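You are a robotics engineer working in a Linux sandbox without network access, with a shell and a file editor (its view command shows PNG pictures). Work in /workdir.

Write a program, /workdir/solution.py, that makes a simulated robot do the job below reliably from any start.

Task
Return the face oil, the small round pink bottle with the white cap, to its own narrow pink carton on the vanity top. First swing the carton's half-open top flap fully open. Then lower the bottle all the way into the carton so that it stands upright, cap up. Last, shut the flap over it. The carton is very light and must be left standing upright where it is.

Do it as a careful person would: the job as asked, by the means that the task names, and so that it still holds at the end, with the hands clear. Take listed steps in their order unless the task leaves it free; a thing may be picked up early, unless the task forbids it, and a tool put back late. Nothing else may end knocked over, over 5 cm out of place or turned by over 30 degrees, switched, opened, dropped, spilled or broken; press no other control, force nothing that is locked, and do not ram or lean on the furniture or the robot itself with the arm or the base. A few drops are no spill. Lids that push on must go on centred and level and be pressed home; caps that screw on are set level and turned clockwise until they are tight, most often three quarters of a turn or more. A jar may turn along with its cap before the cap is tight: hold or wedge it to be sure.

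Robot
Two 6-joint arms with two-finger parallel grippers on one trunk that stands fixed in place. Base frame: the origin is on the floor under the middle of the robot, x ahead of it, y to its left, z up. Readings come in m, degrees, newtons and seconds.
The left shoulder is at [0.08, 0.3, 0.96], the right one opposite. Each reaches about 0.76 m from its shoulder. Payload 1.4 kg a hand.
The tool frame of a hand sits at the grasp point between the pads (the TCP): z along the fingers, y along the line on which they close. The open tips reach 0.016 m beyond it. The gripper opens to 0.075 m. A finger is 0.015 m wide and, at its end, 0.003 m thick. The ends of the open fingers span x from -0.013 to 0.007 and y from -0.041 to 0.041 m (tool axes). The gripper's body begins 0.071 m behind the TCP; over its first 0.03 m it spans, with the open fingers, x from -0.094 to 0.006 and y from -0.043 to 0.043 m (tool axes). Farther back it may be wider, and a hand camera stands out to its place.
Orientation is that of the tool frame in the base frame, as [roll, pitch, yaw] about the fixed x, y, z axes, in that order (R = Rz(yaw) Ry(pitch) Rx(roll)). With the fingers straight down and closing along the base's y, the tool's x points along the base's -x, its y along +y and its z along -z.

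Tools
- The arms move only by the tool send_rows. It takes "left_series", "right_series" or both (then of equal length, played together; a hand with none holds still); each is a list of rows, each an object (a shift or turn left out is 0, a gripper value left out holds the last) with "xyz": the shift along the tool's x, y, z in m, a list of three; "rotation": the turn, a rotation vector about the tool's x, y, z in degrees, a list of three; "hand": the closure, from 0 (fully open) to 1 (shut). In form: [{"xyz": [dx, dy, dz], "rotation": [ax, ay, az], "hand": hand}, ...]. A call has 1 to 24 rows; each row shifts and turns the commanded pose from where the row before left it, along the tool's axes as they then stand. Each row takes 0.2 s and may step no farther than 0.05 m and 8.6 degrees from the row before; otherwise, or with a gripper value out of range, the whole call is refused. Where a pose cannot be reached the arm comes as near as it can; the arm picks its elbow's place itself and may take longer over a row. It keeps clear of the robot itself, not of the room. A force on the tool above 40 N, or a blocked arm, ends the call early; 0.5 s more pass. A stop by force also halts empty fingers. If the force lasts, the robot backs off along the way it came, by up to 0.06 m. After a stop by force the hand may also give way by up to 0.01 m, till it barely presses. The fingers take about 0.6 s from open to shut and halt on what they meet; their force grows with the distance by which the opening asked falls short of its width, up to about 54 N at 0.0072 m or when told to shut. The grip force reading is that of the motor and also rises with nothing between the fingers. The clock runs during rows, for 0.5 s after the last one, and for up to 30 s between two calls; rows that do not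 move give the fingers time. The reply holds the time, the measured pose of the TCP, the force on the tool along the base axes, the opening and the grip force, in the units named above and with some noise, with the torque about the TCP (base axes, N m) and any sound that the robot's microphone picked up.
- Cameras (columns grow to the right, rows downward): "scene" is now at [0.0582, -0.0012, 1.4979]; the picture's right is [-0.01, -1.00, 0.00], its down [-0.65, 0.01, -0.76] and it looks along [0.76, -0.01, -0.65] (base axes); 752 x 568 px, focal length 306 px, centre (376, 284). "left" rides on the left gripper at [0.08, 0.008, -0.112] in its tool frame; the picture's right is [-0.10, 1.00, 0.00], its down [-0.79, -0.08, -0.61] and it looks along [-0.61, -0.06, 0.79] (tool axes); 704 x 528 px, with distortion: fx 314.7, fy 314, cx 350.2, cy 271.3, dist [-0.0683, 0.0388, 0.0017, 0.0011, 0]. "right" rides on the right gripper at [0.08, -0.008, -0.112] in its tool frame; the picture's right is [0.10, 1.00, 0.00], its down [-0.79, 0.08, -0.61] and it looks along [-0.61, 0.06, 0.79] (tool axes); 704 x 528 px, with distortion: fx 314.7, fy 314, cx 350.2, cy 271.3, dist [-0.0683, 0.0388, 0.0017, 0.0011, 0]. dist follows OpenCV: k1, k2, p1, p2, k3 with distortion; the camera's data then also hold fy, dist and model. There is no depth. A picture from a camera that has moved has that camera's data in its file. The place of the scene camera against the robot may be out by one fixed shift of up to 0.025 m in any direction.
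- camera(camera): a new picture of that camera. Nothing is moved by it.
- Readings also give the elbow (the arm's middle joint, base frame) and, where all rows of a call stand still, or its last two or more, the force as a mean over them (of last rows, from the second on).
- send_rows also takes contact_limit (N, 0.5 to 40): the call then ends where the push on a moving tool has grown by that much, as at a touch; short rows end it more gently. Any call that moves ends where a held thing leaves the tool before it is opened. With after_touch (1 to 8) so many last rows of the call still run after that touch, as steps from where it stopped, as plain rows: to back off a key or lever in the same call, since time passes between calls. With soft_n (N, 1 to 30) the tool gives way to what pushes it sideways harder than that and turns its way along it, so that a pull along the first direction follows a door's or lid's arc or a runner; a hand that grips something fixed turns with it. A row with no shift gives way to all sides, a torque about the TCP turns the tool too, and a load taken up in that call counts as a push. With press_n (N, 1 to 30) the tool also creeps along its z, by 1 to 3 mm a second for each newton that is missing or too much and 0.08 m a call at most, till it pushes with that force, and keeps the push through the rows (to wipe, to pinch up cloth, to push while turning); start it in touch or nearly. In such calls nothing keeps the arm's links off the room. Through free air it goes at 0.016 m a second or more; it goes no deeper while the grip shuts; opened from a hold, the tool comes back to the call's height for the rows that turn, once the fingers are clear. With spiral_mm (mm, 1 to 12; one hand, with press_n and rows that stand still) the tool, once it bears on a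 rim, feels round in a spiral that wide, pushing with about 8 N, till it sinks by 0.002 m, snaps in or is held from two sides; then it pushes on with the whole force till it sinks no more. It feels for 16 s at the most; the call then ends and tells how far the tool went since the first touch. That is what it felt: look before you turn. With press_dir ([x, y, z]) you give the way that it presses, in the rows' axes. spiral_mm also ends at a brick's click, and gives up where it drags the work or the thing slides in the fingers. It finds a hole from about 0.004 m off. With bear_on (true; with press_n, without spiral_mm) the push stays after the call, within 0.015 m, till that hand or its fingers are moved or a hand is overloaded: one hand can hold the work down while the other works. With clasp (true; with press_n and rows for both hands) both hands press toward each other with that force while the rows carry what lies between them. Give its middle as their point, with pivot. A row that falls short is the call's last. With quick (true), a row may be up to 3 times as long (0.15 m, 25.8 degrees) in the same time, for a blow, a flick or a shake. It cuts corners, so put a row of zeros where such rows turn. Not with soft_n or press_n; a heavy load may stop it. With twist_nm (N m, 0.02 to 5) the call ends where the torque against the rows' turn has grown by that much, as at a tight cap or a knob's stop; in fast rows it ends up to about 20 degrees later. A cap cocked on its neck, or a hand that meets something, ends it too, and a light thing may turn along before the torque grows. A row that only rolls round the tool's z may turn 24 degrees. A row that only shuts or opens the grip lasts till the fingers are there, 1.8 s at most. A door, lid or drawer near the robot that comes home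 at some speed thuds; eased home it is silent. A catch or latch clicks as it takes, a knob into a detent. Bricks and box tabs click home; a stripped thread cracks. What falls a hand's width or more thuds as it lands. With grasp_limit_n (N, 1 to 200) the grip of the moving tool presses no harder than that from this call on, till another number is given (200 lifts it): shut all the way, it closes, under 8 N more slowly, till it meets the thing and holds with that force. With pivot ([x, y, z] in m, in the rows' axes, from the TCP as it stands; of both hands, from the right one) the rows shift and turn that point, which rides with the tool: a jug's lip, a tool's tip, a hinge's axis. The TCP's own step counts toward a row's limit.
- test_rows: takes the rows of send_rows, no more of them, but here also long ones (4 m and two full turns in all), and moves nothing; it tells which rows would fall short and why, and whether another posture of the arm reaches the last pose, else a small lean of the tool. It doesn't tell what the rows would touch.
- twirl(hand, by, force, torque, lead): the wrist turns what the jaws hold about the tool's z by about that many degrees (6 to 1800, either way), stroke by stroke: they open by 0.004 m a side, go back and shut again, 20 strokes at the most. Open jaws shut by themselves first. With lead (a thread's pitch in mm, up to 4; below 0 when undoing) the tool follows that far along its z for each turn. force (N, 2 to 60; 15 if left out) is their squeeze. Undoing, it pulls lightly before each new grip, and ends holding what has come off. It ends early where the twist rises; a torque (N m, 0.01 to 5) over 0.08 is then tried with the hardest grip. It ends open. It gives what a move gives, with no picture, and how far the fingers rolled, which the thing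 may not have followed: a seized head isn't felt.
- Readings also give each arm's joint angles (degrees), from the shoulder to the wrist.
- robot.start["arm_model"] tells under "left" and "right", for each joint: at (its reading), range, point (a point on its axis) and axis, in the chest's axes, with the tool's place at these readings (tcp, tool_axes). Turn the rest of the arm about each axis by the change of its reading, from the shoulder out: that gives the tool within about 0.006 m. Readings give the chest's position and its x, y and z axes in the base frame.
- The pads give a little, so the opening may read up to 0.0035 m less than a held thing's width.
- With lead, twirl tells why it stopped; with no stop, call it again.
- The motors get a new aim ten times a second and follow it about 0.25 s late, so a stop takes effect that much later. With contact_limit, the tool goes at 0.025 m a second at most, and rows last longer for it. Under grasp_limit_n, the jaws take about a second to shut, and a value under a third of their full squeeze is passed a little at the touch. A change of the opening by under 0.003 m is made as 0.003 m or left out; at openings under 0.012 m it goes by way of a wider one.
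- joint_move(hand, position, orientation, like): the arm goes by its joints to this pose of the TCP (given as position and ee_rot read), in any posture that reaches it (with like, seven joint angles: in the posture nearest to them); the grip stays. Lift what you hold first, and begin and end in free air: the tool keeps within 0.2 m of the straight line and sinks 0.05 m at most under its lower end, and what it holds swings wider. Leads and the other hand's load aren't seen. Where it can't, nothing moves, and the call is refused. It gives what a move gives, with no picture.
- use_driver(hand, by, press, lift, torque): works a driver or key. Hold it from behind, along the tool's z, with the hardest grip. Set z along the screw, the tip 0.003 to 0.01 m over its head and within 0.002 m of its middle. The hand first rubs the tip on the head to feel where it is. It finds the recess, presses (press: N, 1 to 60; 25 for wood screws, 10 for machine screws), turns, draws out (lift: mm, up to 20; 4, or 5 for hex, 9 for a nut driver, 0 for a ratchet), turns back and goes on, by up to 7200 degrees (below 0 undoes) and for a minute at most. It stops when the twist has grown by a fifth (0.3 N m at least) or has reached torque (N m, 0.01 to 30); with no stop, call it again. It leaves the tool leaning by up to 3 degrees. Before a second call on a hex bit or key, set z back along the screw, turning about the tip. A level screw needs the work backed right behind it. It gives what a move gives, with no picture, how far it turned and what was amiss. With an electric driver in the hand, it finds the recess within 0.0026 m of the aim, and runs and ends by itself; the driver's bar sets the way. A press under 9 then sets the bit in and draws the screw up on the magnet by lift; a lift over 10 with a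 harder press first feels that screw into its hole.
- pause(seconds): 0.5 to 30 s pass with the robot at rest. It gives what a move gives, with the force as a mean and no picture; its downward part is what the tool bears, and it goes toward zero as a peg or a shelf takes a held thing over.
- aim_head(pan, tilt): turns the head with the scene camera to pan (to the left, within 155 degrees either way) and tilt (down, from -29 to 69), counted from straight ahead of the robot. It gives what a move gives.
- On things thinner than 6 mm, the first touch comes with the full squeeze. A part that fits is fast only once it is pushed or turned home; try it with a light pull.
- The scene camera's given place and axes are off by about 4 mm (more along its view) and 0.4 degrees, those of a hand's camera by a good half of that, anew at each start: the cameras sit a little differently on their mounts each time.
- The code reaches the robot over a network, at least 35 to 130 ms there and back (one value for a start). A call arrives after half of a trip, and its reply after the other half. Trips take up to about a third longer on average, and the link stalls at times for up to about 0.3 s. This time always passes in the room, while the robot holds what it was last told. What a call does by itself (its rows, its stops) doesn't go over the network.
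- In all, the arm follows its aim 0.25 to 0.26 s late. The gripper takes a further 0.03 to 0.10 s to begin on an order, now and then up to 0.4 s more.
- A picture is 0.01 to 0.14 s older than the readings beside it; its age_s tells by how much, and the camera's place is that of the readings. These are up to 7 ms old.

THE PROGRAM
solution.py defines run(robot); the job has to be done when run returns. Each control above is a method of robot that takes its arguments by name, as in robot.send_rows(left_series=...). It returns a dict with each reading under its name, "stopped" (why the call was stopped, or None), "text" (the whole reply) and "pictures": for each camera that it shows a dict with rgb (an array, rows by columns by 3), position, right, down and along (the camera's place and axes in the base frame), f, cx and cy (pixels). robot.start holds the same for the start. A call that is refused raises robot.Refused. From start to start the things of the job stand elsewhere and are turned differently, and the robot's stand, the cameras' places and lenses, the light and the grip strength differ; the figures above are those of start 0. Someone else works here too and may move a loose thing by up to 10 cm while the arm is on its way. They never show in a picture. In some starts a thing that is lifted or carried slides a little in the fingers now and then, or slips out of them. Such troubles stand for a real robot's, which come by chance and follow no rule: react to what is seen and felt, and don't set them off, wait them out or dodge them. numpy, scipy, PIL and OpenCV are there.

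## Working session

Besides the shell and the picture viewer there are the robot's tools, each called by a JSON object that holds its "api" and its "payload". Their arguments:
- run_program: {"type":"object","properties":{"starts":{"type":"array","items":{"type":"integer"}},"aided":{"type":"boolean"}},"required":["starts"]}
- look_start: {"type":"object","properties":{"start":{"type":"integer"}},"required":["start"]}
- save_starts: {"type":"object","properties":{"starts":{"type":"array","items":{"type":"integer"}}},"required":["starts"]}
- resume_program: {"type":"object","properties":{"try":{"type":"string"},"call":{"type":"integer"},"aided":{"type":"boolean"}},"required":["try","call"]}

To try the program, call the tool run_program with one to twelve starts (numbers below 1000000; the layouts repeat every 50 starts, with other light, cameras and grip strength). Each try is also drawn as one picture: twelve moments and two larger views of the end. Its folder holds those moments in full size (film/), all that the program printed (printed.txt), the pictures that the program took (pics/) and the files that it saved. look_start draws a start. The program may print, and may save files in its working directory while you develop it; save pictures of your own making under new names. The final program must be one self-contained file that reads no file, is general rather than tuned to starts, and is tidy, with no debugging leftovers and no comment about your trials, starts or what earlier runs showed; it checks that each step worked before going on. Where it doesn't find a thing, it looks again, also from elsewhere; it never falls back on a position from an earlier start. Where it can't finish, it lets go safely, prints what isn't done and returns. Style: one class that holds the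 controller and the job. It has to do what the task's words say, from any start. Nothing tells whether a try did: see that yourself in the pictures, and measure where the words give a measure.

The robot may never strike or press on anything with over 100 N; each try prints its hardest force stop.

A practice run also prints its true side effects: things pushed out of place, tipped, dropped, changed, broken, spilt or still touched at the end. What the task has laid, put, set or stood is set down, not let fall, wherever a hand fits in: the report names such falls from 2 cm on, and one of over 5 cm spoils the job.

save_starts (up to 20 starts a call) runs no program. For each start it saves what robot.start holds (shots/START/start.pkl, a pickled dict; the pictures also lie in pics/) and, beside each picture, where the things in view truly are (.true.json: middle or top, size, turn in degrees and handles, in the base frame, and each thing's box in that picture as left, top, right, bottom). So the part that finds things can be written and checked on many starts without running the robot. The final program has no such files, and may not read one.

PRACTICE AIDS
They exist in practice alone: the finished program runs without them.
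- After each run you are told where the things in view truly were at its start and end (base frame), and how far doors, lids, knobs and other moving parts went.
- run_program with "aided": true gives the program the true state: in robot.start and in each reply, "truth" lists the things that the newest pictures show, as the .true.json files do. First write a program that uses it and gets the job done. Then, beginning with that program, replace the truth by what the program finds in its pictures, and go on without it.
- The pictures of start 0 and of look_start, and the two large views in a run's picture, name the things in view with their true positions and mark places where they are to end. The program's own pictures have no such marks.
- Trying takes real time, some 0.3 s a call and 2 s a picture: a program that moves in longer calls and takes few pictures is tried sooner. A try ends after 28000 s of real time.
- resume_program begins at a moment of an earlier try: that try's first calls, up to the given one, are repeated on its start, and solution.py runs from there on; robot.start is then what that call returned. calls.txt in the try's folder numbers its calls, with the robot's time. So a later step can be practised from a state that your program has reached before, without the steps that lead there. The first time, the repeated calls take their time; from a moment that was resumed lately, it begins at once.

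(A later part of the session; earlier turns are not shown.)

```bash
cd /workdir/dev; cat p3_solid.py; cat p5_plan.py
```

```text
# ---------------------------------------------------------------- clearances

def block(xs, ys, zs):
    return np.array([[x, y, z] for x in xs for y in ys for z in zs], float)


def drum(radius, low, high, middle=(0, 0), sides=10):
    ring = [radius / np.cos(np.pi / sides) * heading(2 * np.pi * k / sides) for k in range(sides)]
    return np.array([p + [*middle, z] for p in ring for z in (low, high)])


def solid(pieces, spacing):
    """Convex pieces as their face planes, with points spread along their edges."""
    planes, points = [], []
    for corners in pieces:
        hull = ConvexHull(corners)
        normals = hull.equations[:, :3]
        planes.append(np.unique(hull.equations.round(6), axis=0))
        points.append(corners[hull.vertices])
        edges = {tuple(sorted(np.delete(face, k))) for i, face in enumerate(hull.simplices) for k in range(3)
                 if normals[i] @ normals[hull.neighbors[i, k]] < 0.98}
        for a, b in (corners[list(edge)] for edge in edges):
            points.append(np.linspace(a, b, int(np.linalg.norm(b - a) / spacing) + 2)[1:-1])
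    points = np.vstack(points)
    middle = (points.min(0) + points.max(0)) / 2
    return SimpleNamespace(pieces=pieces, planes=np.vstack(planes), points=points, middle=middle,
                           radius=np.linalg.norm(points - middle, axis=1).max(),
                           firsts=np.cumsum([0] + [len(p) for p in planes[:-1]]))


def distance(body, T, points):
    """How far the points, carried by T, stay outside the body at the least."""
    planes = body.planes @ T
    beyond = planes[:, :3] @ points.T + planes[:, 3:]
    return min(piece.max(0).min() for piece in np.split(beyond, body.firsts[1:]))


def gap(one, at_one, two, at_two):
    T = inverse(at_one) @ at_two
    apart = np.linalg.norm(carry(T, two.middle) - one.middle) - one.radius - two.radius
    return apart if apart > 0.03 else min(distance(one, T, two.points), distance(two, inverse(T), one.points))


def room_between(bodies, scene):
    """The least gap between (solid, pose) bodies and a scene of (solid, pose, margin)."""
    return min((gap(*body, other, at) - margin for body in bodies for other, at, margin in scene), default=1.0)


def penalty(*rooms):
    """Grows as any of these spare distances runs out."""
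    return np.inf if min(rooms) < 0 else float(np.exp(-np.array(rooms) / 0.006).sum())


@lru_cache(None)
def gripper(opening):
    both = [finger_corners(opening, side) for side in (-1, 1)]
    return solid([corners[a:b] for corners in both for a, b in ((0, 16), (12, 20), (16, 24))] + [
        block((-0.094, 0.007), (-0.046, 0.046), (-0.097, -0.059)), drum(0.033, -0.2, -0.095, (-0.0435, 0), 8),
        block((-0.01, 0.075), (-0.018, 0.018), (-0.135, -0.11)),
        block((0.068, 0.102), (-0.023, 0.023), (-0.137, -0.1))], 0.015)


def arm_bodies(hand, T, opening):
    q = joint_angles(hand, T)
    points, pan = arm_chain(hand, q)[0], turn(q[0] * UP)
    return [(gripper(round(opening, 3)), T), (CUFF, frame(pan @ turn([0, sum(q[1:4]), 0]), points[2])),
            (FOREARM, frame(pan @ turn([0, sum(q[1:3]), 0]), points[1]))]


CUFF = solid([block((-0.08, 0.04), (-0.04, 0.04), (-0.03, WRIST + 0.03))], 0.04)
FOREARM = solid([block((-0.06, 0.04), (-0.04, 0.04), (-0.04, FORE))], 0.06)
CARTON = solid([BOUNDS["carton"]], 0.008)
WALLS = solid([block(xs, ys, (RIM - 0.02, RIM)) for side in (-1, 1) for xs, ys in (
    (side * np.array([HALF_LONG - 0.001, HALF_LONG]), (-HALF_WIDE, HALF_WIDE)),
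    ((-HALF_LONG, HALF_LONG), side * np.array([HALF_WIDE - 0.001, HALF_WIDE])))], 0.002)
BOTTLE = solid([drum(BODY_R, 0, SHOULDER), drum(CAP_R, SHOULDER, BOTTLE_H)], 0.015)
LID = solid([block((-FLAP_LONG, 0), (-HALF_WIDE, HALF_WIDE), (-0.0005, 0.0005)),
             block((-TAB_AT - 0.0005, -TAB_AT + 0.0005), (-TAB_HALF, TAB_HALF), (-TAB_LONG, 0))], 0.003)
LID_POINTS = np.vstack([LID.points, block(np.arange(-0.041, -0.01, 0.003), np.arange(-0.015, 0.016, 0.003), [0])])
RIM_POINTS = WALLS.points[WALLS.points[:, 2] > RIM - 1e-4]
WEDGE = solid([np.vstack([finger_corners(0, side)[:16] for side in (-1, 1)])], 1)
# The vanity and what stands on it, seen from the foot of the paper roll: the top, the basin's rim, the tap,
# the roll, three tall bottles, the cosmetics rack, and the make-up mirror's foot and head.
VANITY = solid([block((-0.27, 0.3), (-0.4, 1.0), (-0.3, 0)), block((-0.22, 0.24), (0.42, 0.88), (0, 0.008)),
                block((0.05, 0.25), (0.55, 0.78), (0, 0.12)), drum(0.056, 0, 0.29),
                drum(0.033, 0, 0.14, (0.053, 0.086), 6), drum(0.033, 0, 0.205, (0.108, 0.14), 6),
                drum(0.055, 0, 0.275, (0.193, 0.219), 6), block((0.07, 0.26), (-0.05, 0.13), (0, 0.15)),
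                drum(0.085, 0, 0.06, (-0.097, -0.158), 8),
                carry(frame(turn(34 * DEG * UP) @ turn([53 * DEG, 0, 0]), [-0.097, -0.158, 0.293]),
                      drum(0.14, -0.025, 0.025))], 0.1)


def first_touch(points, axes, spot, sign):
    """Slides shut fingertips with these axes along sign * z through the spot (x, y) till they meet the points.

    Gives the tool's pose, the point that is met, and how much the way changes if the hand strays aside."""
    start = frame(axes, [*spot, points[0, 2] - sign * 0.06] - axes @ TIP)
    planes = WEDGE.planes @ inverse(start)
    strays = 0.004 * np.array([[0, 0, 0], [1, 0, 0], [-1, 0, 0], [0, 1, 0], [0, -1, 0]])
    rate = sign * planes[:, 2] + 1e-9
    travel = (planes[:, :3] @ points.T + planes[:, 3:] + (strays @ planes[:, :3].T)[..., None]) / rate[:, None]
    enter, leave = travel[:, rate > 0].max(1), travel[:, rate < 0].min(1)
    met = np.where(enter < leave, enter, 1)
    first = met.min(1)
    stray = np.abs(first - first[0]).max() if first[0] < 1 else 1.0
    return shifted(start, sign * min(first[0], 0.08) * UP), points[np.argmin(met[0])], stray


    # ------------------------------------------------------------ planning

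    def scene(self, *names):
        """The vanity and the named things or arms as (solid, pose, margin)."""
        lens = self.lens_pose(self.roll.pic, self.x)
        way = lens[:3, :3] @ rays(self.roll.pic, self.roll.pixel)
        spot = lens[:3, 3] + way * (ROLL_TOP - lens[2, 3]) / way[2]
        scene = [(VANITY, frame(None, [*spot[:2], TOP]), 0.004)]
        for name in names:
            if name in SIDE:
                scene += [(*body, 0.003) for body in self.bodies(name, self.pose(name))]
            elif name == "carton" and name in self.base:
                scene += [(CARTON, self.pose(name), 0.003), (LID, self.pose("flap"), 0.003)]
            elif name in self.base and not self.carrier:
                scene.append((BOTTLE, self.pose(name), 0.005))
        return scene

    def bodies(self, hand, T):
        """The arm's solids, and the bottle if it carries that, with the tool at T."""
        load = [(BOTTLE, T @ self.held())] if self.carrier == hand else []
        return arm_bodies(hand, T, self.opening(hand)) + load

    def held(self):
        return inverse(self.pose(self.carrier)) @ self.pose("bottle")

    def joint_room(self, hand, T):
        """How far the joints stay from their limits, as a length."""
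        q = joint_angles(hand, T) - self.x[OFFSET[hand]]
        return 0.04 * np.minimum(q - LOW, HIGH - q).min()

    def room(self, hand, T, opening, scene):
        spare = self.joint_room(hand, T)
        return spare if spare < 0 else min(spare, room_between(arm_bodies(hand, T, opening), scene))

    def bearings(self, hand, place, width, step):
        """Headings of the fingers around the one in which the arm points at the place."""
        own = np.arctan2(place[1] - 0.3 * SIDE[hand], place[0] - 0.06)
        return [own + off * DEG for off in sorted(range(-width, width + 1, step), key=abs)]

    def way_in(self, hand, T, opening, scene, slopes):
        """The roomiest of the straight ways that lead to T from behind and above, as a vector back from T."""
        back = -unit(T[:3, 2] * [1, 1, 0])
        ways = [np.cos(slope * DEG) * back + np.sin(slope * DEG) * UP for slope in slopes]
        rooms = [min(self.room(hand, shifted(T, far * way), opening, scene) + 0.004 - 0.1 * far
                     for far in (0.01, 0.022, 0.04)) for way in ways]
        return ways[np.argmax(rooms)], max(rooms)

    def way_out(self, hand):
        """The straight way, as a shift, on which the hand gains room soonest."""
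        T, scene = self.pose(hand), self.scene("carton", "bottle", OTHER[hand])
        back = np.arctan2(-T[1, 2], -T[0, 2])
        ways = [np.cos(slope * DEG) * heading(back + aside * DEG) + np.sin(slope * DEG) * UP
                for slope in (0, 25, 50, 70) for aside in (0, -35, 35, -75, 75)] + [UP]

        def crowding(way):
            stops = [shifted(T, far * way) for far in (0.005, 0.012, 0.024, 0.04)]
            return sum(np.exp(-room_between(self.bodies(hand, stop), scene) / 0.005) * weight
                       + 100 * (self.joint_room(hand, stop) < 0) for stop, weight in zip(stops, (1, 2, 3, 5)))
        return 0.04 * min(ways, key=crowding)

    def route(self, hand, goal):
        """Legs, straight in the joints, that lead the hand clear of everything to the goal."""
        scene, start = self.scene("carton", "bottle", OTHER[hand]), self.pose(hand)
        wanted = min(0.009 + 2 * self.doubt(hand), 0.028)
        stops = [HOME[hand]]
        for T in (start, goal):
            back = -unit(T[:3, 2] * [1, 1, 0])
            stops += [shifted(T, behind * back + above * UP) for behind, above in (
                (0, 0), (0, 0.04), (0.04, 0.02), (0.04, 0.07), (0, 0.09), (0.09, 0.04), (0.09, 0.12), (0.16, 0.1))]
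        firsts, lasts = ([i for i in some if i == some[0] or self.joint_room(hand, stops[i]) > 0]
                         for some in (range(1, 9), range(9, 17)))
        ends = [(T, room_between(self.bodies(hand, T), scene)) for T in (start, goal)]

        @lru_cache(None)
        def spare(a, b):
            return min(room_between(self.bodies(hand, T), scene)
                       - min([wanted] + [room - 0.003 + 0.15 * span(end, T) for end, room in ends])
                       for T in joint_line(hand, stops[a], stops[b], 0.012))

        routes = [list(dict.fromkeys([1, a, *middle, b, 9])) for a in firsts for b in lasts for middle in ([], [0])]
        routes.sort(key=lambda route: sum(span(stops[a], stops[b]) + 0.02 for a, b in zip(route, route[1:])))
        for allowed in (0, -0.3 * wanted, -0.6 * wanted):
            for route in routes:
                if all(spare(a, b) >= allowed for a, b in zip(route, route[1:])):
                    return [stops[i] for i in route[1:]]
        raise RuntimeError(f"the {hand} hand has no clear way")

    def viewpoint(self, hand, name, far, height=0.07, busy=()):
        """A roomy pose from which the hand's camera looks down on a thing; busy are poses that the other
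        hand will take, and are best seen from the side."""
        target, lens = carry(self.pose(name), height * UP), self.arms[hand].seat[:3, 3]
        scene = self.scene("carton", "bottle", OTHER[hand])
        scene += [(*body, 0.01) for T in busy for body in self.bodies(OTHER[hand], T)]
        options = []
        for (k, azimuth), pitch, more in product(enumerate(self.bearings(hand, target, 48, 12)), (40, 50, 28), (0, 0.04, 0.09)):
            R = pointing(azimuth, pitch * DEG)
            T = frame(R, target - R @ (lens + (far + more) * SIGHT))
            cost = 0.03 * k + abs(pitch - 42) / 60 + 8 * more + penalty(self.room(hand, T, OPEN, scene) / 2)
            options.append((cost + sum((unit(B[:2, 2]) @ heading(azimuth)[:2]) ** 2 for B in busy[:1]), T))
        cost, T = min(options, key=lambda option: option[0])
        if cost == np.inf:
            raise RuntimeError(f"the {hand} hand has no place to look from")
        return T

    def swings(self, hand, carton, angles):
        """Ways for the shut fingertips to push the flap through these angles, or as many as they can."""
        sign, scene, found = np.sign(angles[-1] - angles[0]), self.scene("bottle"), []
        for azimuth, pitch, roll in product(self.bearings(hand, carton[:3, 3], 72, 12), (58, 71, 84, 97), (0, -40, 40, -80, 80)):
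            R = pointing(azimuth, pitch * DEG, roll * DEG)
            if self.joint_room(hand, frame(R, carry(carton, [0, 0, RIM + 0.015]) - R @ TIP)) < 0:
                continue
            axes = carton[:3, :3].T @ R
            across = float(np.clip(-0.014 * unit(axes[:2, 2])[1], -0.011, 0.011))
            for anchor in ((-0.027, across), (-0.034, across)):
                swing = SimpleNamespace(hand=hand, axes=axes, anchor=anchor, sign=sign, poses=[], costs=[])
                least = np.ones(3)
                for angle in angles:
                    F = flap_frame(angle)
                    T, point, stray = first_touch(LID_POINTS, F[:3, :3].T @ axes, anchor, sign)
                    T = F @ shifted(T, -sign * 0.004 * UP)
                    if stray > 0.008 or point[0] > -0.018 or gap(gripper(0), T, LID, F) < 0:
                        break
                    least = np.minimum(least, [2 * (0.008 - stray), 2 * (gap(gripper(0), T, CARTON, np.eye(4)) - 0.002),
                                               self.room(hand, carton @ T, 0, scene)])
                    if least.min() < 0:
                        break
                    swing.poses.append(carton @ T)
                    swing.costs.append(penalty(*least) + abs(roll) / 300)
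                if len(swing.poses) > 1:
                    found.append(swing)
        return found

    def holds(self, hand, carton, angles):
        """Ways to hold the carton by its walls, each with how many of the flap's angles it leaves free."""
        scene, found = self.scene("bottle"), []
        for face, pitch, inside in product(range(4), (56, 62, 68, 74, 80), (0.016, 0.026)):
            half, width = (HALF_LONG, 2 * HALF_WIDE) if face % 2 == 0 else (HALF_WIDE, 2 * HALF_LONG)
            axes = pointing(face * np.pi / 2, pitch * DEG)
            T = frame(axes, (inside - half) * heading(face * np.pi / 2) - axes @ TIP)
            T[2, 3] += max(0.014 - carry(T, gripper(OPEN).points)[:, 2].min(), 0.03)
            if self.joint_room(hand, carton @ T) < 0:
                continue
            hold = SimpleNamespace(hand=hand, at=T, width=width, costs=[], bodies=arm_bodies(hand, carton @ T, width))
            things = [(CARTON, carton, 0.003), (LID, carton @ flap_frame(angles[0]), 0.003)]
            least = self.room(hand, carton @ T, OPEN, scene + things)
            if least < 0:
                continue
            hold.way, on_way = self.way_in(hand, carton @ T, OPEN, scene + things, (15, 40, 70))
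            free = 1.0
            for angle in angles:
                free = min(free, 2 * (gap(gripper(width), T, LID, flap_frame(angle)) - 0.002))
                if min(free, on_way) < 0:
                    break
                hold.costs.append(penalty(least, on_way, free) + 0.2 * (inside < 0.02))
            if len(hold.costs) > 1:
                found.append(hold)
        return found

    def presses(self, hand, carton, angles):
        """Ways to hold the carton down with shut fingertips on its rim, far from the hinge."""
        scene, found = self.scene("bottle"), []
        for azimuth, pitch, roll in product(self.bearings(hand, carton[:3, 3], 72, 12), (62, 74, 86), (0, -40, 40)):
            axes = carton[:3, :3].T @ pointing(azimuth, pitch * DEG, roll * DEG)
            across = float(np.clip(-0.025 * unit(axes[:2, 2])[1], -0.011, 0.011))
            for along in (-0.014, -0.006):
                T, point, stray = first_touch(RIM_POINTS, axes, (along, across), -1)
                if stray > 0.006 or point[0] > 0 or self.joint_room(hand, carton @ T) < 0:
                    continue
                hold = SimpleNamespace(hand=hand, at=T, width=0, costs=[], bodies=arm_bodies(hand, carton @ T, 0))
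                raised = shifted(T, 0.005 * UP)
                least = self.room(hand, carton @ T, 0, scene)
                if least < 0:
                    continue
                things = [(CARTON, carton, 0), (LID, carton @ flap_frame(angles[0]), 0)]
                hold.way, on_way = self.way_in(hand, carton @ raised, 0, scene + things, (10, 30, 55))
                free = 1.0
                for angle in angles:
                    free = min(free, 2 * (gap(gripper(0), raised, LID, flap_frame(angle)) - 0.002))
                    if min(free, on_way) < 0:
                        break
                    hold.costs.append(penalty(least, 2 * on_way, free, 2 * (0.006 - stray)) + abs(roll) / 200)
                if len(hold.costs) > 1:
                    found.append(hold)
        return found

    def plan_opening(self, carton):
        """The hold and the swing, one for each hand, that take the flap farthest with the most room."""
        angles = flap_angles(self.x[FLAP], FLAP_STOP)
        pairs = []
        for hand in SIDE:
            holds = self.holds(OTHER[hand], carton, angles) + self.presses(OTHER[hand], carton, angles)
            for hold, swing in product(holds, self.swings(hand, carton, angles) if holds else []):
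                count = min(len(hold.costs), len(swing.costs))
                pairs.append((hold.costs[count - 1] + swing.costs[count - 1] - 10 * count, hold, swing))
        best = None
        for hope, hold, swing in sorted(pairs, key=lambda pair: pair[0])[:2500]:
            if best and hope >= best.cost:
                break
            others, least, count = [(*body, 0.004) for body in hold.bodies], 1.0, 0
            for T in swing.poses[:len(hold.costs)]:
                room = room_between([(gripper(0), T)], others)
                if room < 0:
                    break
                least, count = min(least, room), count + 1
            cost = hold.costs[count - 1] + swing.costs[count - 1] + 2 * penalty(least) - 10 * count
            if count < 2 or best and cost >= best.cost:
                continue
            scene = self.scene("bottle") + others + [(CARTON, carton, 0), (LID, carton @ flap_frame(angles[0]), 0)]
            way, on_way = self.way_in(swing.hand, swing.poses[0], 0, scene, (0, 20, 45))
            cost += penalty(2 * on_way)
            if cost < (best.cost if best else np.inf):
                best = SimpleNamespace(cost=cost, hold=hold, swing=swing, way=way, reach=angles[count - 1], count=count, least=least)
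        return best

    def plan_shutting(self):
        """The swing of one hand that takes the flap farthest toward shut with the most room."""
        carton, angles, best = self.pose("carton"), flap_angles(self.x[FLAP], 0), None
        scene = self.scene() + [(CARTON, carton, 0), (LID, self.pose("flap"), 0)]
        swings = [swing for hand in SIDE for swing in self.swings(hand, carton, angles)]
        for swing in sorted(swings, key=lambda swing: swing.costs[-1] - 10 * len(swing.costs))[:40]:
            way, on_way = self.way_in(swing.hand, swing.poses[0], 0, scene, (0, 20, 45, 70))
            cost = swing.costs[-1] - 10 * len(swing.costs) + penalty(2 * on_way)
            if cost < (best.cost if best else np.inf):
                best = SimpleNamespace(cost=cost, swing=swing, way=way, reach=angles[len(swing.costs) - 1])
        return best

    def lowering(self, hand, held, only=None):
        """The heading in which the hand takes the bottle, held like this, deepest into the carton."""
        carton, scene, best = self.pose("carton"), self.scene(), None
        rim = [(WALLS, carton, 0.0018), (LID, self.pose("flap"), 0.004)]
        for azimuth in self.bearings(hand, carton[:3, 3], 72, 6) if only is None else [only]:
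            def at(z):
                return holding(held, azimuth, carry(carton, z * UP))
            room = min(self.room(hand, at(z), 0.03, scene) for z in (RIM + 0.018, 0.01))
            if room < 0:
                continue
            lowest = next((z for z in np.arange(FLOOR, 0.04, 0.001) if room_between([(gripper(0.027), at(z))], rim) > 0), np.inf)
            cost = 1.5 * penalty(room) + lowest / 0.006
            if cost < (best.cost if best else np.inf):
                best = SimpleNamespace(cost=cost, azimuth=azimuth, lowest=lowest)
        return best

    def plan_pick(self, then):
        """The grip on the bottle's cap with the most room, counting in the cost of then(hand, held)."""
        foot, scene, best = self.pose("bottle")[:3, 3], self.scene("carton"), None
        for hand, pitch in product(SIDE, (36, 44, 52, 58, 64, 70, 76)):
            axes = pointing(0, pitch * DEG)
            held = inverse(frame(axes, CAP_GRIP - axes @ TIP_CORNER))
            onward = then(hand, held)
            for azimuth in self.bearings(hand, foot, 72, 12) if onward else []:
                T = holding(held, azimuth, foot)
                room = min(self.room(hand, shifted(T, rise * UP), NARROW, scene) for rise in (0, 0.04))
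                if room < 0:
                    continue
                way, on_way = self.way_in(hand, T, NARROW, scene, (30, 50, 70))
                cost = onward.cost + penalty(room, on_way)
                if cost < (best.cost if best else np.inf):
                    best = SimpleNamespace(cost=cost, hand=hand, at=inverse(self.pose("bottle")) @ T, way=way, onward=onward)
        return best
```

```bash
cd /workdir/dev; cat p4_core.py; cat d_log.py
```

```text
# ---------------------------------------------------------------- the controller and the job

# Entries of the estimated state. Of an arm: fixed joint offsets, the joints' play at the moment and
# the camera's seat; the head camera's seat; small changes to the poses of the things; the flap's angle.
OFFSET = {"left": np.arange(0, 6), "right": np.arange(18, 24)}
PLAY = {hand: entries + 6 for hand, entries in OFFSET.items()}
SEAT = {"left": np.arange(12, 18), "right": np.arange(30, 36), "scene": np.arange(36, 42)}
POSE = {"carton": np.arange(42, 48), "bottle": np.arange(48, 54)}
FLAP = 54
PLAY_SPREAD = np.array([0.10, 0.12, 0.15, 0.15, 0.15, 0.20]) * DEG
BACKLASH = 0.2 * DEG
# How far a joint's aim has to lead its reading, going down and going up.
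LAG = np.array([[-0.24, -0.68, -0.82, -0.4, -0.3, -0.28], [0.29, 0.6, 0.22, 0.6, 0.4, 0.35]]) * DEG
STIFFNESS = np.array([80, 80, 80, 10, 10, 10])
PARTS = {"carton": ("carton", "flap"), "bottle": ("bottle",)}
HOME = {hand: frame(pointing(-10 * side * DEG, 30 * DEG), [0.28, 0.27 * side, 1.08]) for hand, side in SIDE.items()}


def upright(shift, yaw):
    """Spread of a pose that stands on the top."""
    return [shift, shift, 2e-4, 1e-3, 1e-3, yaw]


class FaceOilJob:
    """Keeps one estimate of both arms, the cameras and the things, and does the job by it.

    A step that goes amiss raises RuntimeError; the hands then draw back, and the step begins anew."""

    def __init__(self, robot):
        self.robot = robot
        self.reading = robot.start
        self.x, self.spread = np.zeros(FLAP + 1), np.eye(FLAP + 1)
        self.base = {}
        self.carrier = None
        self.roll = None
        self.arms = {}
        for hand, side in SIDE.items():
            read = self.read_pose(hand)
            seat = inverse(read) @ prepare(robot.start["pictures"][hand]).pose
            seat[:3, 3] = LENS * [1, side, 1]
            self.arms[hand] = SimpleNamespace(seat=seat, seat_checks=0, aim=read, angles=joint_angles(hand, read),
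                                              slack=0.0, lag=LAG.copy())
            self.forget(OFFSET[hand], np.array([0.7, 1.3, 1.3, 2.2, 2.0, 2.6]) * DEG)
            self.forget(PLAY[hand], PLAY_SPREAD)
            self.forget(SEAT[hand], [0.002] * 3 + [0.004] * 3)
        self.forget(SEAT["scene"], [0.012] * 3 + [0.007] * 3)
        self.set_flap(45 * DEG, 5 * DEG)

    # ------------------------------------------------------------ the estimate

    def forget(self, entries, sizes):
        self.spread[entries, :] = 0
        self.spread[:, entries] = 0
        self.spread[entries, entries] = np.square(sizes)

    def shake(self, name, sizes, height=0.0):
        """Allows for a thing's having shifted, or turned about its point at that height."""
        lever = np.eye(6)
        lever[0, 4], lever[1, 3] = -height, height
        self.spread[np.ix_(POSE[name], POSE[name])] += lever @ np.diag(np.square(sizes)) @ lever.T

    def put(self, name, pose, sizes):
        self.base[name] = pose
        self.x[POSE[name]] = 0
        self.forget(POSE[name], sizes)

    def set_flap(self, angle, doubt):
        self.x[FLAP] = angle
        self.forget([FLAP], [doubt])

    def hand_over(self, carrier):
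        """From now on the bottle rides with that hand or the carton, or with nothing."""
        bottle, self.carrier = self.pose("bottle"), carrier
        self.put("bottle", inverse(self.pose(carrier)) @ bottle if carrier else bottle, [1e-4] * 6)

    def read_pose(self, hand):
        R = Rotation.from_euler("xyz", self.reading[hand + "_ee_rot"], degrees=True).as_matrix()
        return frame(R, self.reading[hand + "_position"])

    def opening(self, hand):
        return max(self.reading[hand + "_opening"], 0.0)

    def pose(self, name, x=None):
        """Where a hand or a thing truly is."""
        x = self.x if x is None else x
        if name in SIDE:
            arm = self.arms[name]
            return tool_pose(name, arm.angles + x[OFFSET[name]] + x[PLAY[name]] + [arm.slack, 0, 0, 0, 0, 0])
        if name == "flap":
            return self.pose("carton", x) @ flap_frame(x[FLAP])
        T = self.base[name] @ twist(x[POSE[name]])
        return self.pose(self.carrier, x) @ T if name == "bottle" and self.carrier else T

    def doubt(self, hand):
        """How unsure the hand's place is against the carton's, as a length."""
        def apart(x):
            return self.pose(hand, x)[:3, 3] - (self.pose("carton", x)[:3, 3] if "carton" in self.base else 0)
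        J = np.column_stack([apart(self.x + 1e-6 * step) - apart(self.x) for step in np.eye(FLAP + 1)]) / 1e-6
        return np.sqrt(np.linalg.eigvalsh(J @ self.spread @ J.T)[2])

    def lens_pose(self, pic, x):
        if pic.camera == "scene":
            return pic.pose @ twist(x[SEAT["scene"]])
        return self.pose(pic.camera, x) @ self.arms[pic.camera].seat @ twist(x[SEAT[pic.camera]])

    def parts_in(self, pic, x):
        view = inverse(self.lens_pose(pic, x))
        return {part: view @ self.pose(part, x) for name in self.base for part in PARTS[name]}

    def free_entries(self, pic):
        hands = [hand for hand in SIDE if hand in (pic.camera, self.carrier)]
        return np.concatenate([SEAT[pic.camera], [FLAP]] + [POSE[name] for name in self.base]
                              + [entries[hand] for hand in hands for entries in (OFFSET, PLAY)])

    # ------------------------------------------------------------ looking

    def picture(self, camera):
        """A new picture, with the robot's own arms marked as covering it."""
        pic = prepare(self.robot.camera(camera=camera)["pictures"][camera])
        pic.camera = camera
        if camera in SIDE and self.arms[camera].seat_checks < 2 and self.opening(camera) > OPEN - 0.0008:
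            self.check_seat(pic)
        view = inverse(self.lens_pose(pic, self.x))
        farthest = max([carry(view, self.pose(name)[:3, 3] + 0.1 * UP)[2] for name in self.base], default=9)
        for hand in SIDE:
            pieces = [carry(view @ T, piece) for body, T in arm_bodies(hand, self.pose(hand), self.opening(hand))
                      for piece in body.pieces]
            for piece in pieces[:6] if hand == camera else pieces:
                if piece[:, 2].min() < farthest + 0.03:
                    hide(pic, piece, 5 if camera == OTHER[hand] else 3)
        return pic

    def check_seat(self, pic):
        """Finds how the hand's camera sits from where it shows the open fingers."""
        arm, entries = self.arms[pic.camera], SEAT[pic.camera]
        fit = fit_edges(pic, lambda x: {"tool": inverse(arm.seat @ twist(x[entries]))},
                        lambda parts: finger_edges(pic, parts), entries, self.x, self.spread, self.x, (7, 5, 3, 2))
        if fit.support.get("tool", 0) > 0.5:
            self.x, self.spread = fit.x, fit.spread
            arm.seat_checks += 1

    def fit(self, pic, names, lead, spin=0.0):
        """Fits the named parts to the picture, after sliding the thing `lead` to where it is seen."""
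        x = self.x.copy()
        x[POSE[lead][5]] += spin
        place, free = (lambda state: self.parts_in(pic, state)), self.free_entries(pic)
        parts = place(x)
        J = pixel_shifts(pic, place, x, free, BOUNDS[lead].mean(0)[None], np.array([lead]))[0]
        doubt = J @ self.spread @ J.T
        reach = min(3 * np.sqrt(np.linalg.eigvalsh(doubt)[1]), 160)
        if reach > 9 and not (lead == "bottle" and self.carrier):
            shift, _ = slide(pic, {part: parts[part] for part in PARTS[lead]}, reach)
            x += self.spread @ J.T @ np.linalg.solve(doubt + np.eye(2), shift)
        reaches, spacing = ((4, 3, 2, 2), 2.5) if pic.camera == "scene" else ((9, 6, 4, 3, 2, 2), 4)
        fit = fit_edges(pic, place, lambda parts: thing_edges(pic, parts, names, spacing),
                        free, self.x, self.spread, x, reaches)
        borne_out = [part for part in names if part == lead or fit.support.get(part, 1) > 0.45]
        if len(borne_out) < len(names) and fit.support.get(lead, 0) > 0.3:
            better = self.fit(pic, borne_out, lead, spin)
            better.support = {**fit.support, **better.support}
            return better
        fit.merit = fit.support.get(lead, 0) - 0.06 * max(fit.surprise - 3.5, 0)
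        return fit

    def match(self, pic, name):
        """Refines the estimate by the picture, following a thing that was nudged a little. True if the thing
        is about where it was thought to be, False if it isn't, None if the picture can't tell."""
        names, spread = [part for thing in self.base for part in PARTS[thing]], self.spread.copy()
        fit = self.fit(pic, names, name)
        if fit.count.get(name, 0) < 12:
            return None
        if fit.merit < 0.68:
            if name == "bottle" and self.carrier:
                self.shake(name, [0.003] * 3 + [0.1, 0.1, 0.001], BOTTLE_H)
            else:
                self.shake(name, upright(0.006, 0.15 * (name == "carton")))
            nudged = max((self.fit(pic, names, name, spin) for spin in ((0, -0.2, 0.2) if name == "carton" else (0,))),
                         key=lambda other: other.merit * (other.count.get(name, 0) >= 12))
            self.spread = spread
            if nudged.merit > max(fit.merit + 0.08, 0.6) and nudged.count[name] >= 12:
                fit = nudged
        if fit.merit < 0.52:
            return False
        self.x, self.spread = fit.x, fit.spread
        return True

    def look(self, camera, name):
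        return self.match(self.picture(camera), name)

    def confirm(self, name, *cameras):
        """Looks with one camera after the other till one shows the thing in its place."""
        if not any(self.look(camera, name) for camera in cameras):
            raise RuntimeError(f"the {name} isn't where it was")

    def read_flap(self, camera):
        """Finds the flap at whatever angle it stands; False if the picture doesn't show it well."""
        pic = self.picture(camera)
        self.forget([FLAP], [8 * DEG])
        self.match(pic, "carton")
        x, spread, fits = self.x, self.spread, []
        for angle in flap_guesses(pic, self.parts_in(pic, x)):
            self.x, self.spread = x.copy(), spread.copy()
            self.set_flap(angle, 5 * DEG)
            fits.append(self.fit(pic, PARTS["carton"], "carton"))
        self.x, self.spread = x, spread
        fits = [fit for fit in fits if fit.count.get("flap", 0) > 8 and min(fit.support.values()) > 0.5]
        if fits:
            best = max(fits, key=lambda fit: (fit.support["flap"] - 0.4) * fit.count["flap"])
            self.x, self.spread = best.x, best.spread
        return bool(fits)

    def search(self, pic, name):
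        """Looks all over the picture for a standing thing of unknown place."""
        lens, found = self.lens_pose(pic, self.x), []
        for pixel in pink_spots(pic)[:14]:
            way = lens[:3, :3] @ rays(pic, pixel)
            spot = lens[:3, 3] + way * (TOP + (0.05 if name == "carton" else 0.035) - lens[2, 3]) / way[2]
            if not (way[2] < 0 and 0.25 < spot[0] < 0.82 and abs(spot[1]) < 0.5):
                continue
            for yaw in np.arange(0, 360, 15 if name == "carton" else 360) * DEG:
                T = inverse(lens) @ frame(turn(yaw * UP), [*spot[:2], TOP])
                parts = {name: T, "flap": T @ flap_frame(self.x[FLAP])}
                score = slide(pic, {part: parts[part] for part in PARTS[name]}, 0.035 * pic.f[0] / T[2, 3])[1]
                found.append((score, lens @ T))
        best = None
        for score, T in sorted(found, key=lambda entry: -entry[0])[:6]:
            self.put(name, T, upright(0.02, 0.2 if name == "carton" else 1e-3))
            fit = self.fit(pic, PARTS[name], name)
            fit.base, fit.merit = T, fit.merit + score + 0.3 * fit.support.get("flap", 0)
            if fit.support.get(name, 0) > 0.6 and fit.merit > (best.merit if best else 1.1):
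                best = fit
        if best is None:
            self.base.pop(name, None)
            return False
        self.base[name], self.x, self.spread = best.base, best.x, best.spread
        return True

    # ------------------------------------------------------------ moving

    def take(self, reply):
        """Takes in new readings; what was known of the joints' play fades as they move."""
        self.reading = reply
        for hand, arm in self.arms.items():
            angles = joint_angles(hand, self.read_pose(hand))
            moved = np.abs(angles - arm.angles)
            arm.slack = np.clip(arm.slack - (angles[0] - arm.angles[0]), -BACKLASH, BACKLASH)
            arm.angles = angles
            kept = np.exp(-moved / (6 * DEG) - moved.max() / (20 * DEG))
            entries = PLAY[hand]
            self.x[entries] *= kept
            self.spread[entries, :] *= kept[:, None]
            self.spread[:, entries] *= kept
            self.spread[entries, entries] += PLAY_SPREAD ** 2 * (1 - kept ** 2)

    def send(self, hand, aims, **options):
        """Leads the arm's aim through these poses."""
        arm, rows = self.arms[hand], []
        for target in aims:
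            start, whole = arm.aim, inverse(arm.aim) @ target
            count = 1 + int(max(np.linalg.norm(whole[:3, 3]) / 0.048, np.linalg.norm(turn_vector(whole[:3, :3])) / (8.3 * DEG)))
            for k in range(count):
                step = inverse(arm.aim) @ between(start, target, (k + 1) / count)
                xyz, rotation = step[:3, 3].round(4), (turn_vector(step[:3, :3]) / DEG).round(2)
                arm.aim = arm.aim @ frame(turn(rotation * DEG), xyz)
                rows.append({"xyz": xyz.tolist(), "rotation": rotation.tolist()})
        for first in range(0, len(rows), 24):
            self.take(self.robot.send_rows(**{hand + "_series": rows[first:first + 24]}, **options))
            if self.reading["stopped"]:
                arm.aim = self.read_pose(hand)
                raise RuntimeError(f"the {hand} arm was stopped: {self.reading['stopped']}")

    def follow(self, hand, poses, free=True):
        """One row for each pose. Every joint is aimed past its goal by what its friction holds back,
        and a move that ends in free air shows anew how much that is."""
        arm = self.arms[hand]
        at, aim = arm.angles.copy(), joint_angles(hand, arm.aim)
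        aims, way, run = [], np.zeros(6, int), np.zeros(6)
        link = at[0] + arm.slack
        for i, T in enumerate(poses):
            goal = joint_angles(hand, T) - self.x[OFFSET[hand]] - self.x[PLAY[hand]]
            if abs(goal[0] - link) > 0.04 * DEG:
                link, goal[0] = goal[0], goal[0] + BACKLASH * np.sign(goal[0] - link)
            else:
                goal[0] = at[0]
            moves = np.abs(goal - at) > 0.04 * DEG
            new = np.where(moves, goal > at, way)
            lag = arm.lag[new, np.arange(6)]
            if i == 0:
                aims += list(np.linspace(aim, np.where(moves, at + lag, aim), 4)[1:])
            run = np.where(new == way, run, 0) + moves * np.abs(goal - at)
            at, way, aim = np.where(moves, goal, at), new, np.where(moves, goal + lag, aim)
            aims.append(aim)
        self.send(hand, [tool_pose(hand, np.clip(q, LOW, HIGH)) for q in aims])
        if free:
            news = np.clip(aim - arm.angles - arm.lag[way, np.arange(6)], -0.5 * DEG, 0.5 * DEG) * (run > 0.12 * DEG)
            arm.lag += 0.3 * news + 0.08 * np.outer([-1, 1], news * (2 * way - 1))

    def go(self, hand, goal, pace=0.005, free=True):
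        """Straight to the goal, easing in at its end."""
        start = self.pose(hand)
        self.follow(hand, [between(start, goal, share) for share in eased(span(start, goal), pace)], free)

    def lean(self, hand, force):
        """Bears down with the fingertips: each soft joint is aimed as far ahead as its share of the force asks."""
        arm = self.arms[hand]
        heights = [carry(tool_pose(hand, arm.angles + step), TIP)[2] for step in 1e-6 * np.eye(7, 6)]
        torque = force * (heights[6] - np.array(heights[:6])) / 1e-6
        friction = arm.lag.mean(0) + np.clip(torque / 0.05, -1, 1) * np.diff(arm.lag, axis=0)[0] / 2
        aims = np.linspace(joint_angles(hand, arm.aim), arm.angles + friction + torque / STIFFNESS, 9)[1:]
        self.send(hand, [tool_pose(hand, np.clip(q, LOW, HIGH)) for q in aims])

    def miss(self, hand, goal, point=TIP):
        return carry(self.pose(hand), point) - carry(goal, point)

    def settle(self, hand, goal, tolerance=0.0015, point=TIP):
        """Goes to the goal till the hand's point has come to rest near enough."""
        for k in range(4):
            if np.linalg.norm(self.miss(hand, goal, point)) > tolerance * (1 + k / 4):
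                self.go(hand, goal, 0.003)

    def squeeze(self, hand, opening, **options):
        self.take(self.robot.send_rows(**{hand + "_series": [{"hand": float(np.clip(1 - opening / OPEN, 0, 1))}]}, **options))



import pickle, time, traceback
np.set_printoptions(linewidth=220, suppress=True)
def _ang(R): return '(%.0f %.0f %.0f)'%(np.arctan2(R[1,2],R[0,2])/DEG,np.arccos(-R[2,2])/DEG,np.arctan2(R[2,1],-R[2,0])/DEG)
LOG = open('say.txt', 'w')
_print = print
def print(*a, **k):
    _print(*a, **k)
    if 'file' not in k: _print(*a, file=LOG, flush=True)
class Dev(FaceOilJob):
    npic = 0; depth = 0; fits = []; nf = 0
    def __init__(s, robot):
        s.T = {}; s.log = []; s.moves = []
        cam = robot.camera
        class W:
            Refused = robot.Refused
            def __getattr__(w, n):
                f = getattr(robot, n)
                if not callable(f): return f
                def g(**k):
                    r = f(**k); s.ncall += 1
                    for t in r.get('truth', []) or []: s.T[t['name']] = t
                    if n == 'camera': s.npic += 1; s.fresh = {t['name'] for t in r.get('truth', []) or []}
                    txt = r.get('text', '')
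                    for line in txt.split('\n'):
                        if any(w in line.lower() for w in ('sound', 'click', 'thud', 'heard', 'microphone')): s.say('SOUND', line[:160])
                    if r.get('stopped'): s.say('STOPPED', r['stopped'])
                    return r
                return g
        s.ncall = 0
        super().__init__(W())
    def say(s, *a): print('%5.1f c%d' % (s.reading['time'], s.ncall), ' ' * s.depth, *a, file=LOG, flush=True)
    def tr(s):
        d = s.T
        if not d: return ''
        o = d.get('oil box', {}); b = d.get('face oil bottle', {})
        return '| T flap %s box %s %s tilt %s bot %s %s' % (d.get('face oil box flap', {}).get('now'), o.get('top', [0])[:2], o.get('yaw', -90) + 90, d.get('face oil box', {}).get('tilt'), b.get('centre'), b.get('tilt'))
    def est(s):
        o = ''
        if 'carton' in s.base:
            C = s.pose('carton'); o += 'flap %.1f box %s %.1f' % (s.x[FLAP] / DEG, C[:2, 3].round(4), np.arctan2(C[1, 0], C[0, 0]) / DEG)
        if 'bottle' in s.base:
            B = s.pose('bottle'); o += ' bot %s %.1f' % (carry(B, [0, 0, .0425]).round(4), np.arccos(min(B[2, 2], 1)) / DEG)
        return o
    def fit(s, *a):
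        f = super().fit(*a); s.fits.append(f); return f
    def match(s, pic, name):
        s.fits = []; r = super().match(pic, name); s.last = ([f for f in s.fits if f.x is s.x] or s.fits)[0]; s.nf = len(s.fits); return r
    def sup(s): f = s.last; return ' '.join('%s %.2f/%d' % (k[:3], v, f.count.get(k, 0)) for k, v in sorted(f.support.items())) + ' su %.1f' % f.surprise + '*' * (s.nf > 2)
    def keep(s, pic):
        s.log.append(dict(n=s.npic, camera=pic.camera, x=s.x.copy(), spread=s.spread.astype(np.float32), base=dict(s.base), carrier=s.carrier, truth=dict(s.T),
                          arms={h: dict(vars(a)) for h, a in s.arms.items()}, reading={k: v for k, v in s.reading.items() if k not in ('pictures', 'truth')}))
    def picture(s, camera):
        pic = super().picture(camera); s.keep(pic); return pic
    def look(s, camera, name):
        r = super().look(camera, name); s.say('look#%d' % s.npic, camera, name, r, s.sup(), '|', s.est(), s.tr()); return r
    def read_flap(s, camera):
        r = super().read_flap(camera); s.last = ([f for f in s.fits if f.x is s.x] or s.fits)[0]; s.say('read_flap#%d' % s.npic, camera, r, s.sup(), '|', s.est(), s.tr()); return r
    def search(s, pic, name):
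        r = super().search(pic, name); s.say('search#%d' % s.npic, name, r, '|', s.est(), s.tr()); return r
    def go(s, hand, goal, *a, **k):
        super().go(hand, goal, *a, **k); s.say('go', hand, goal[:3, 3].round(4), 'miss', (s.miss(hand, goal) * 1e3).round(1), 'F', s.reading[hand + '_ft_force'])
    def follow(s, hand, poses, free=True):
        a = s.arms[hand]; before, a0, lag = a.angles.copy(), joint_angles(hand, a.aim), a.lag.copy()
        G = np.array([joint_angles(hand, T) - s.x[OFFSET[hand]] - s.x[PLAY[hand]] for T in poses])
        super().follow(hand, poses, free); s.moves.append((hand, free, before, a0, lag, G, joint_angles(hand, a.aim), a.angles.copy()))
    def lean(s, hand, force):
        P = s.pose(hand); super().lean(hand, force); s.say('lean', hand, force, 'moved', (s.miss(hand, P) * 1e3).round(1), 'F', s.reading[hand + '_ft_force'])
    def squeeze(s, hand, opening, **k):
        super().squeeze(hand, opening, **k); s.say('squeeze', hand, round(opening, 4), s.opening(hand), s.reading[hand + '_gripper_force'])
    def route(s, hand, goal):
        r = super().route(hand, goal); s.say('route', hand, len(r), goal[:3, 3].round(3), _ang(goal), 'doubt %.4f' % s.doubt(hand)); return r
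    def plan_opening(s, *a):
        p = super().plan_opening(*a)
        s.say('PLAN open', p and '%.0f c%.1f %s %s%s push%s' % (p.reach / DEG, p.cost % 10, 'grip' if p.hold.width else 'press', p.hold.hand, _ang(p.hold.at), _ang(p.swing.axes))); return p
    def plan_shutting(s, *a):
        p = super().plan_shutting(*a)
        s.say('PLAN shut', p and '%.0f c%.1f %s push%s' % (p.reach / DEG, p.cost % 10, p.swing.hand, _ang(p.swing.axes))); return p
    def plan_pick(s, *a):
        p = super().plan_pick(*a)
        s.say('PLAN pick', p and 'c%.1f %s %s %s' % (p.cost, p.hand, _ang(s.pose('bottle') @ p.at), {k: np.round(v, 4) for k, v in vars(p.onward).items()})); return p
def _wrap(name):
    def f(s, *a, **k):
        s.say('>>', name); s.depth += 1
        try: return getattr(FaceOilJob, name)(s, *a, **k)
        finally: s.depth -= 1
    setattr(Dev, name, f)
for _n in ('get_ready', 'open_flap', 'pack_bottle', 'shut_flap', 'recover', 'hold_carton', 'push_flap', 'leave_flap', 'release_carton', 'pick_bottle', 'lower_bottle'): _wrap(_n)
def run(robot):
    s = Dev(robot)
    try: s.run()
    except Exception: traceback.print_exc()
    finally:
        s.say('END', s.est(), s.tr(), 'cpu %.0f' % time.process_time())
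        pickle.dump(s.log, open('log.pkl', 'wb')); pickle.dump(s.moves, open('moves.pkl', 'wb'))
```

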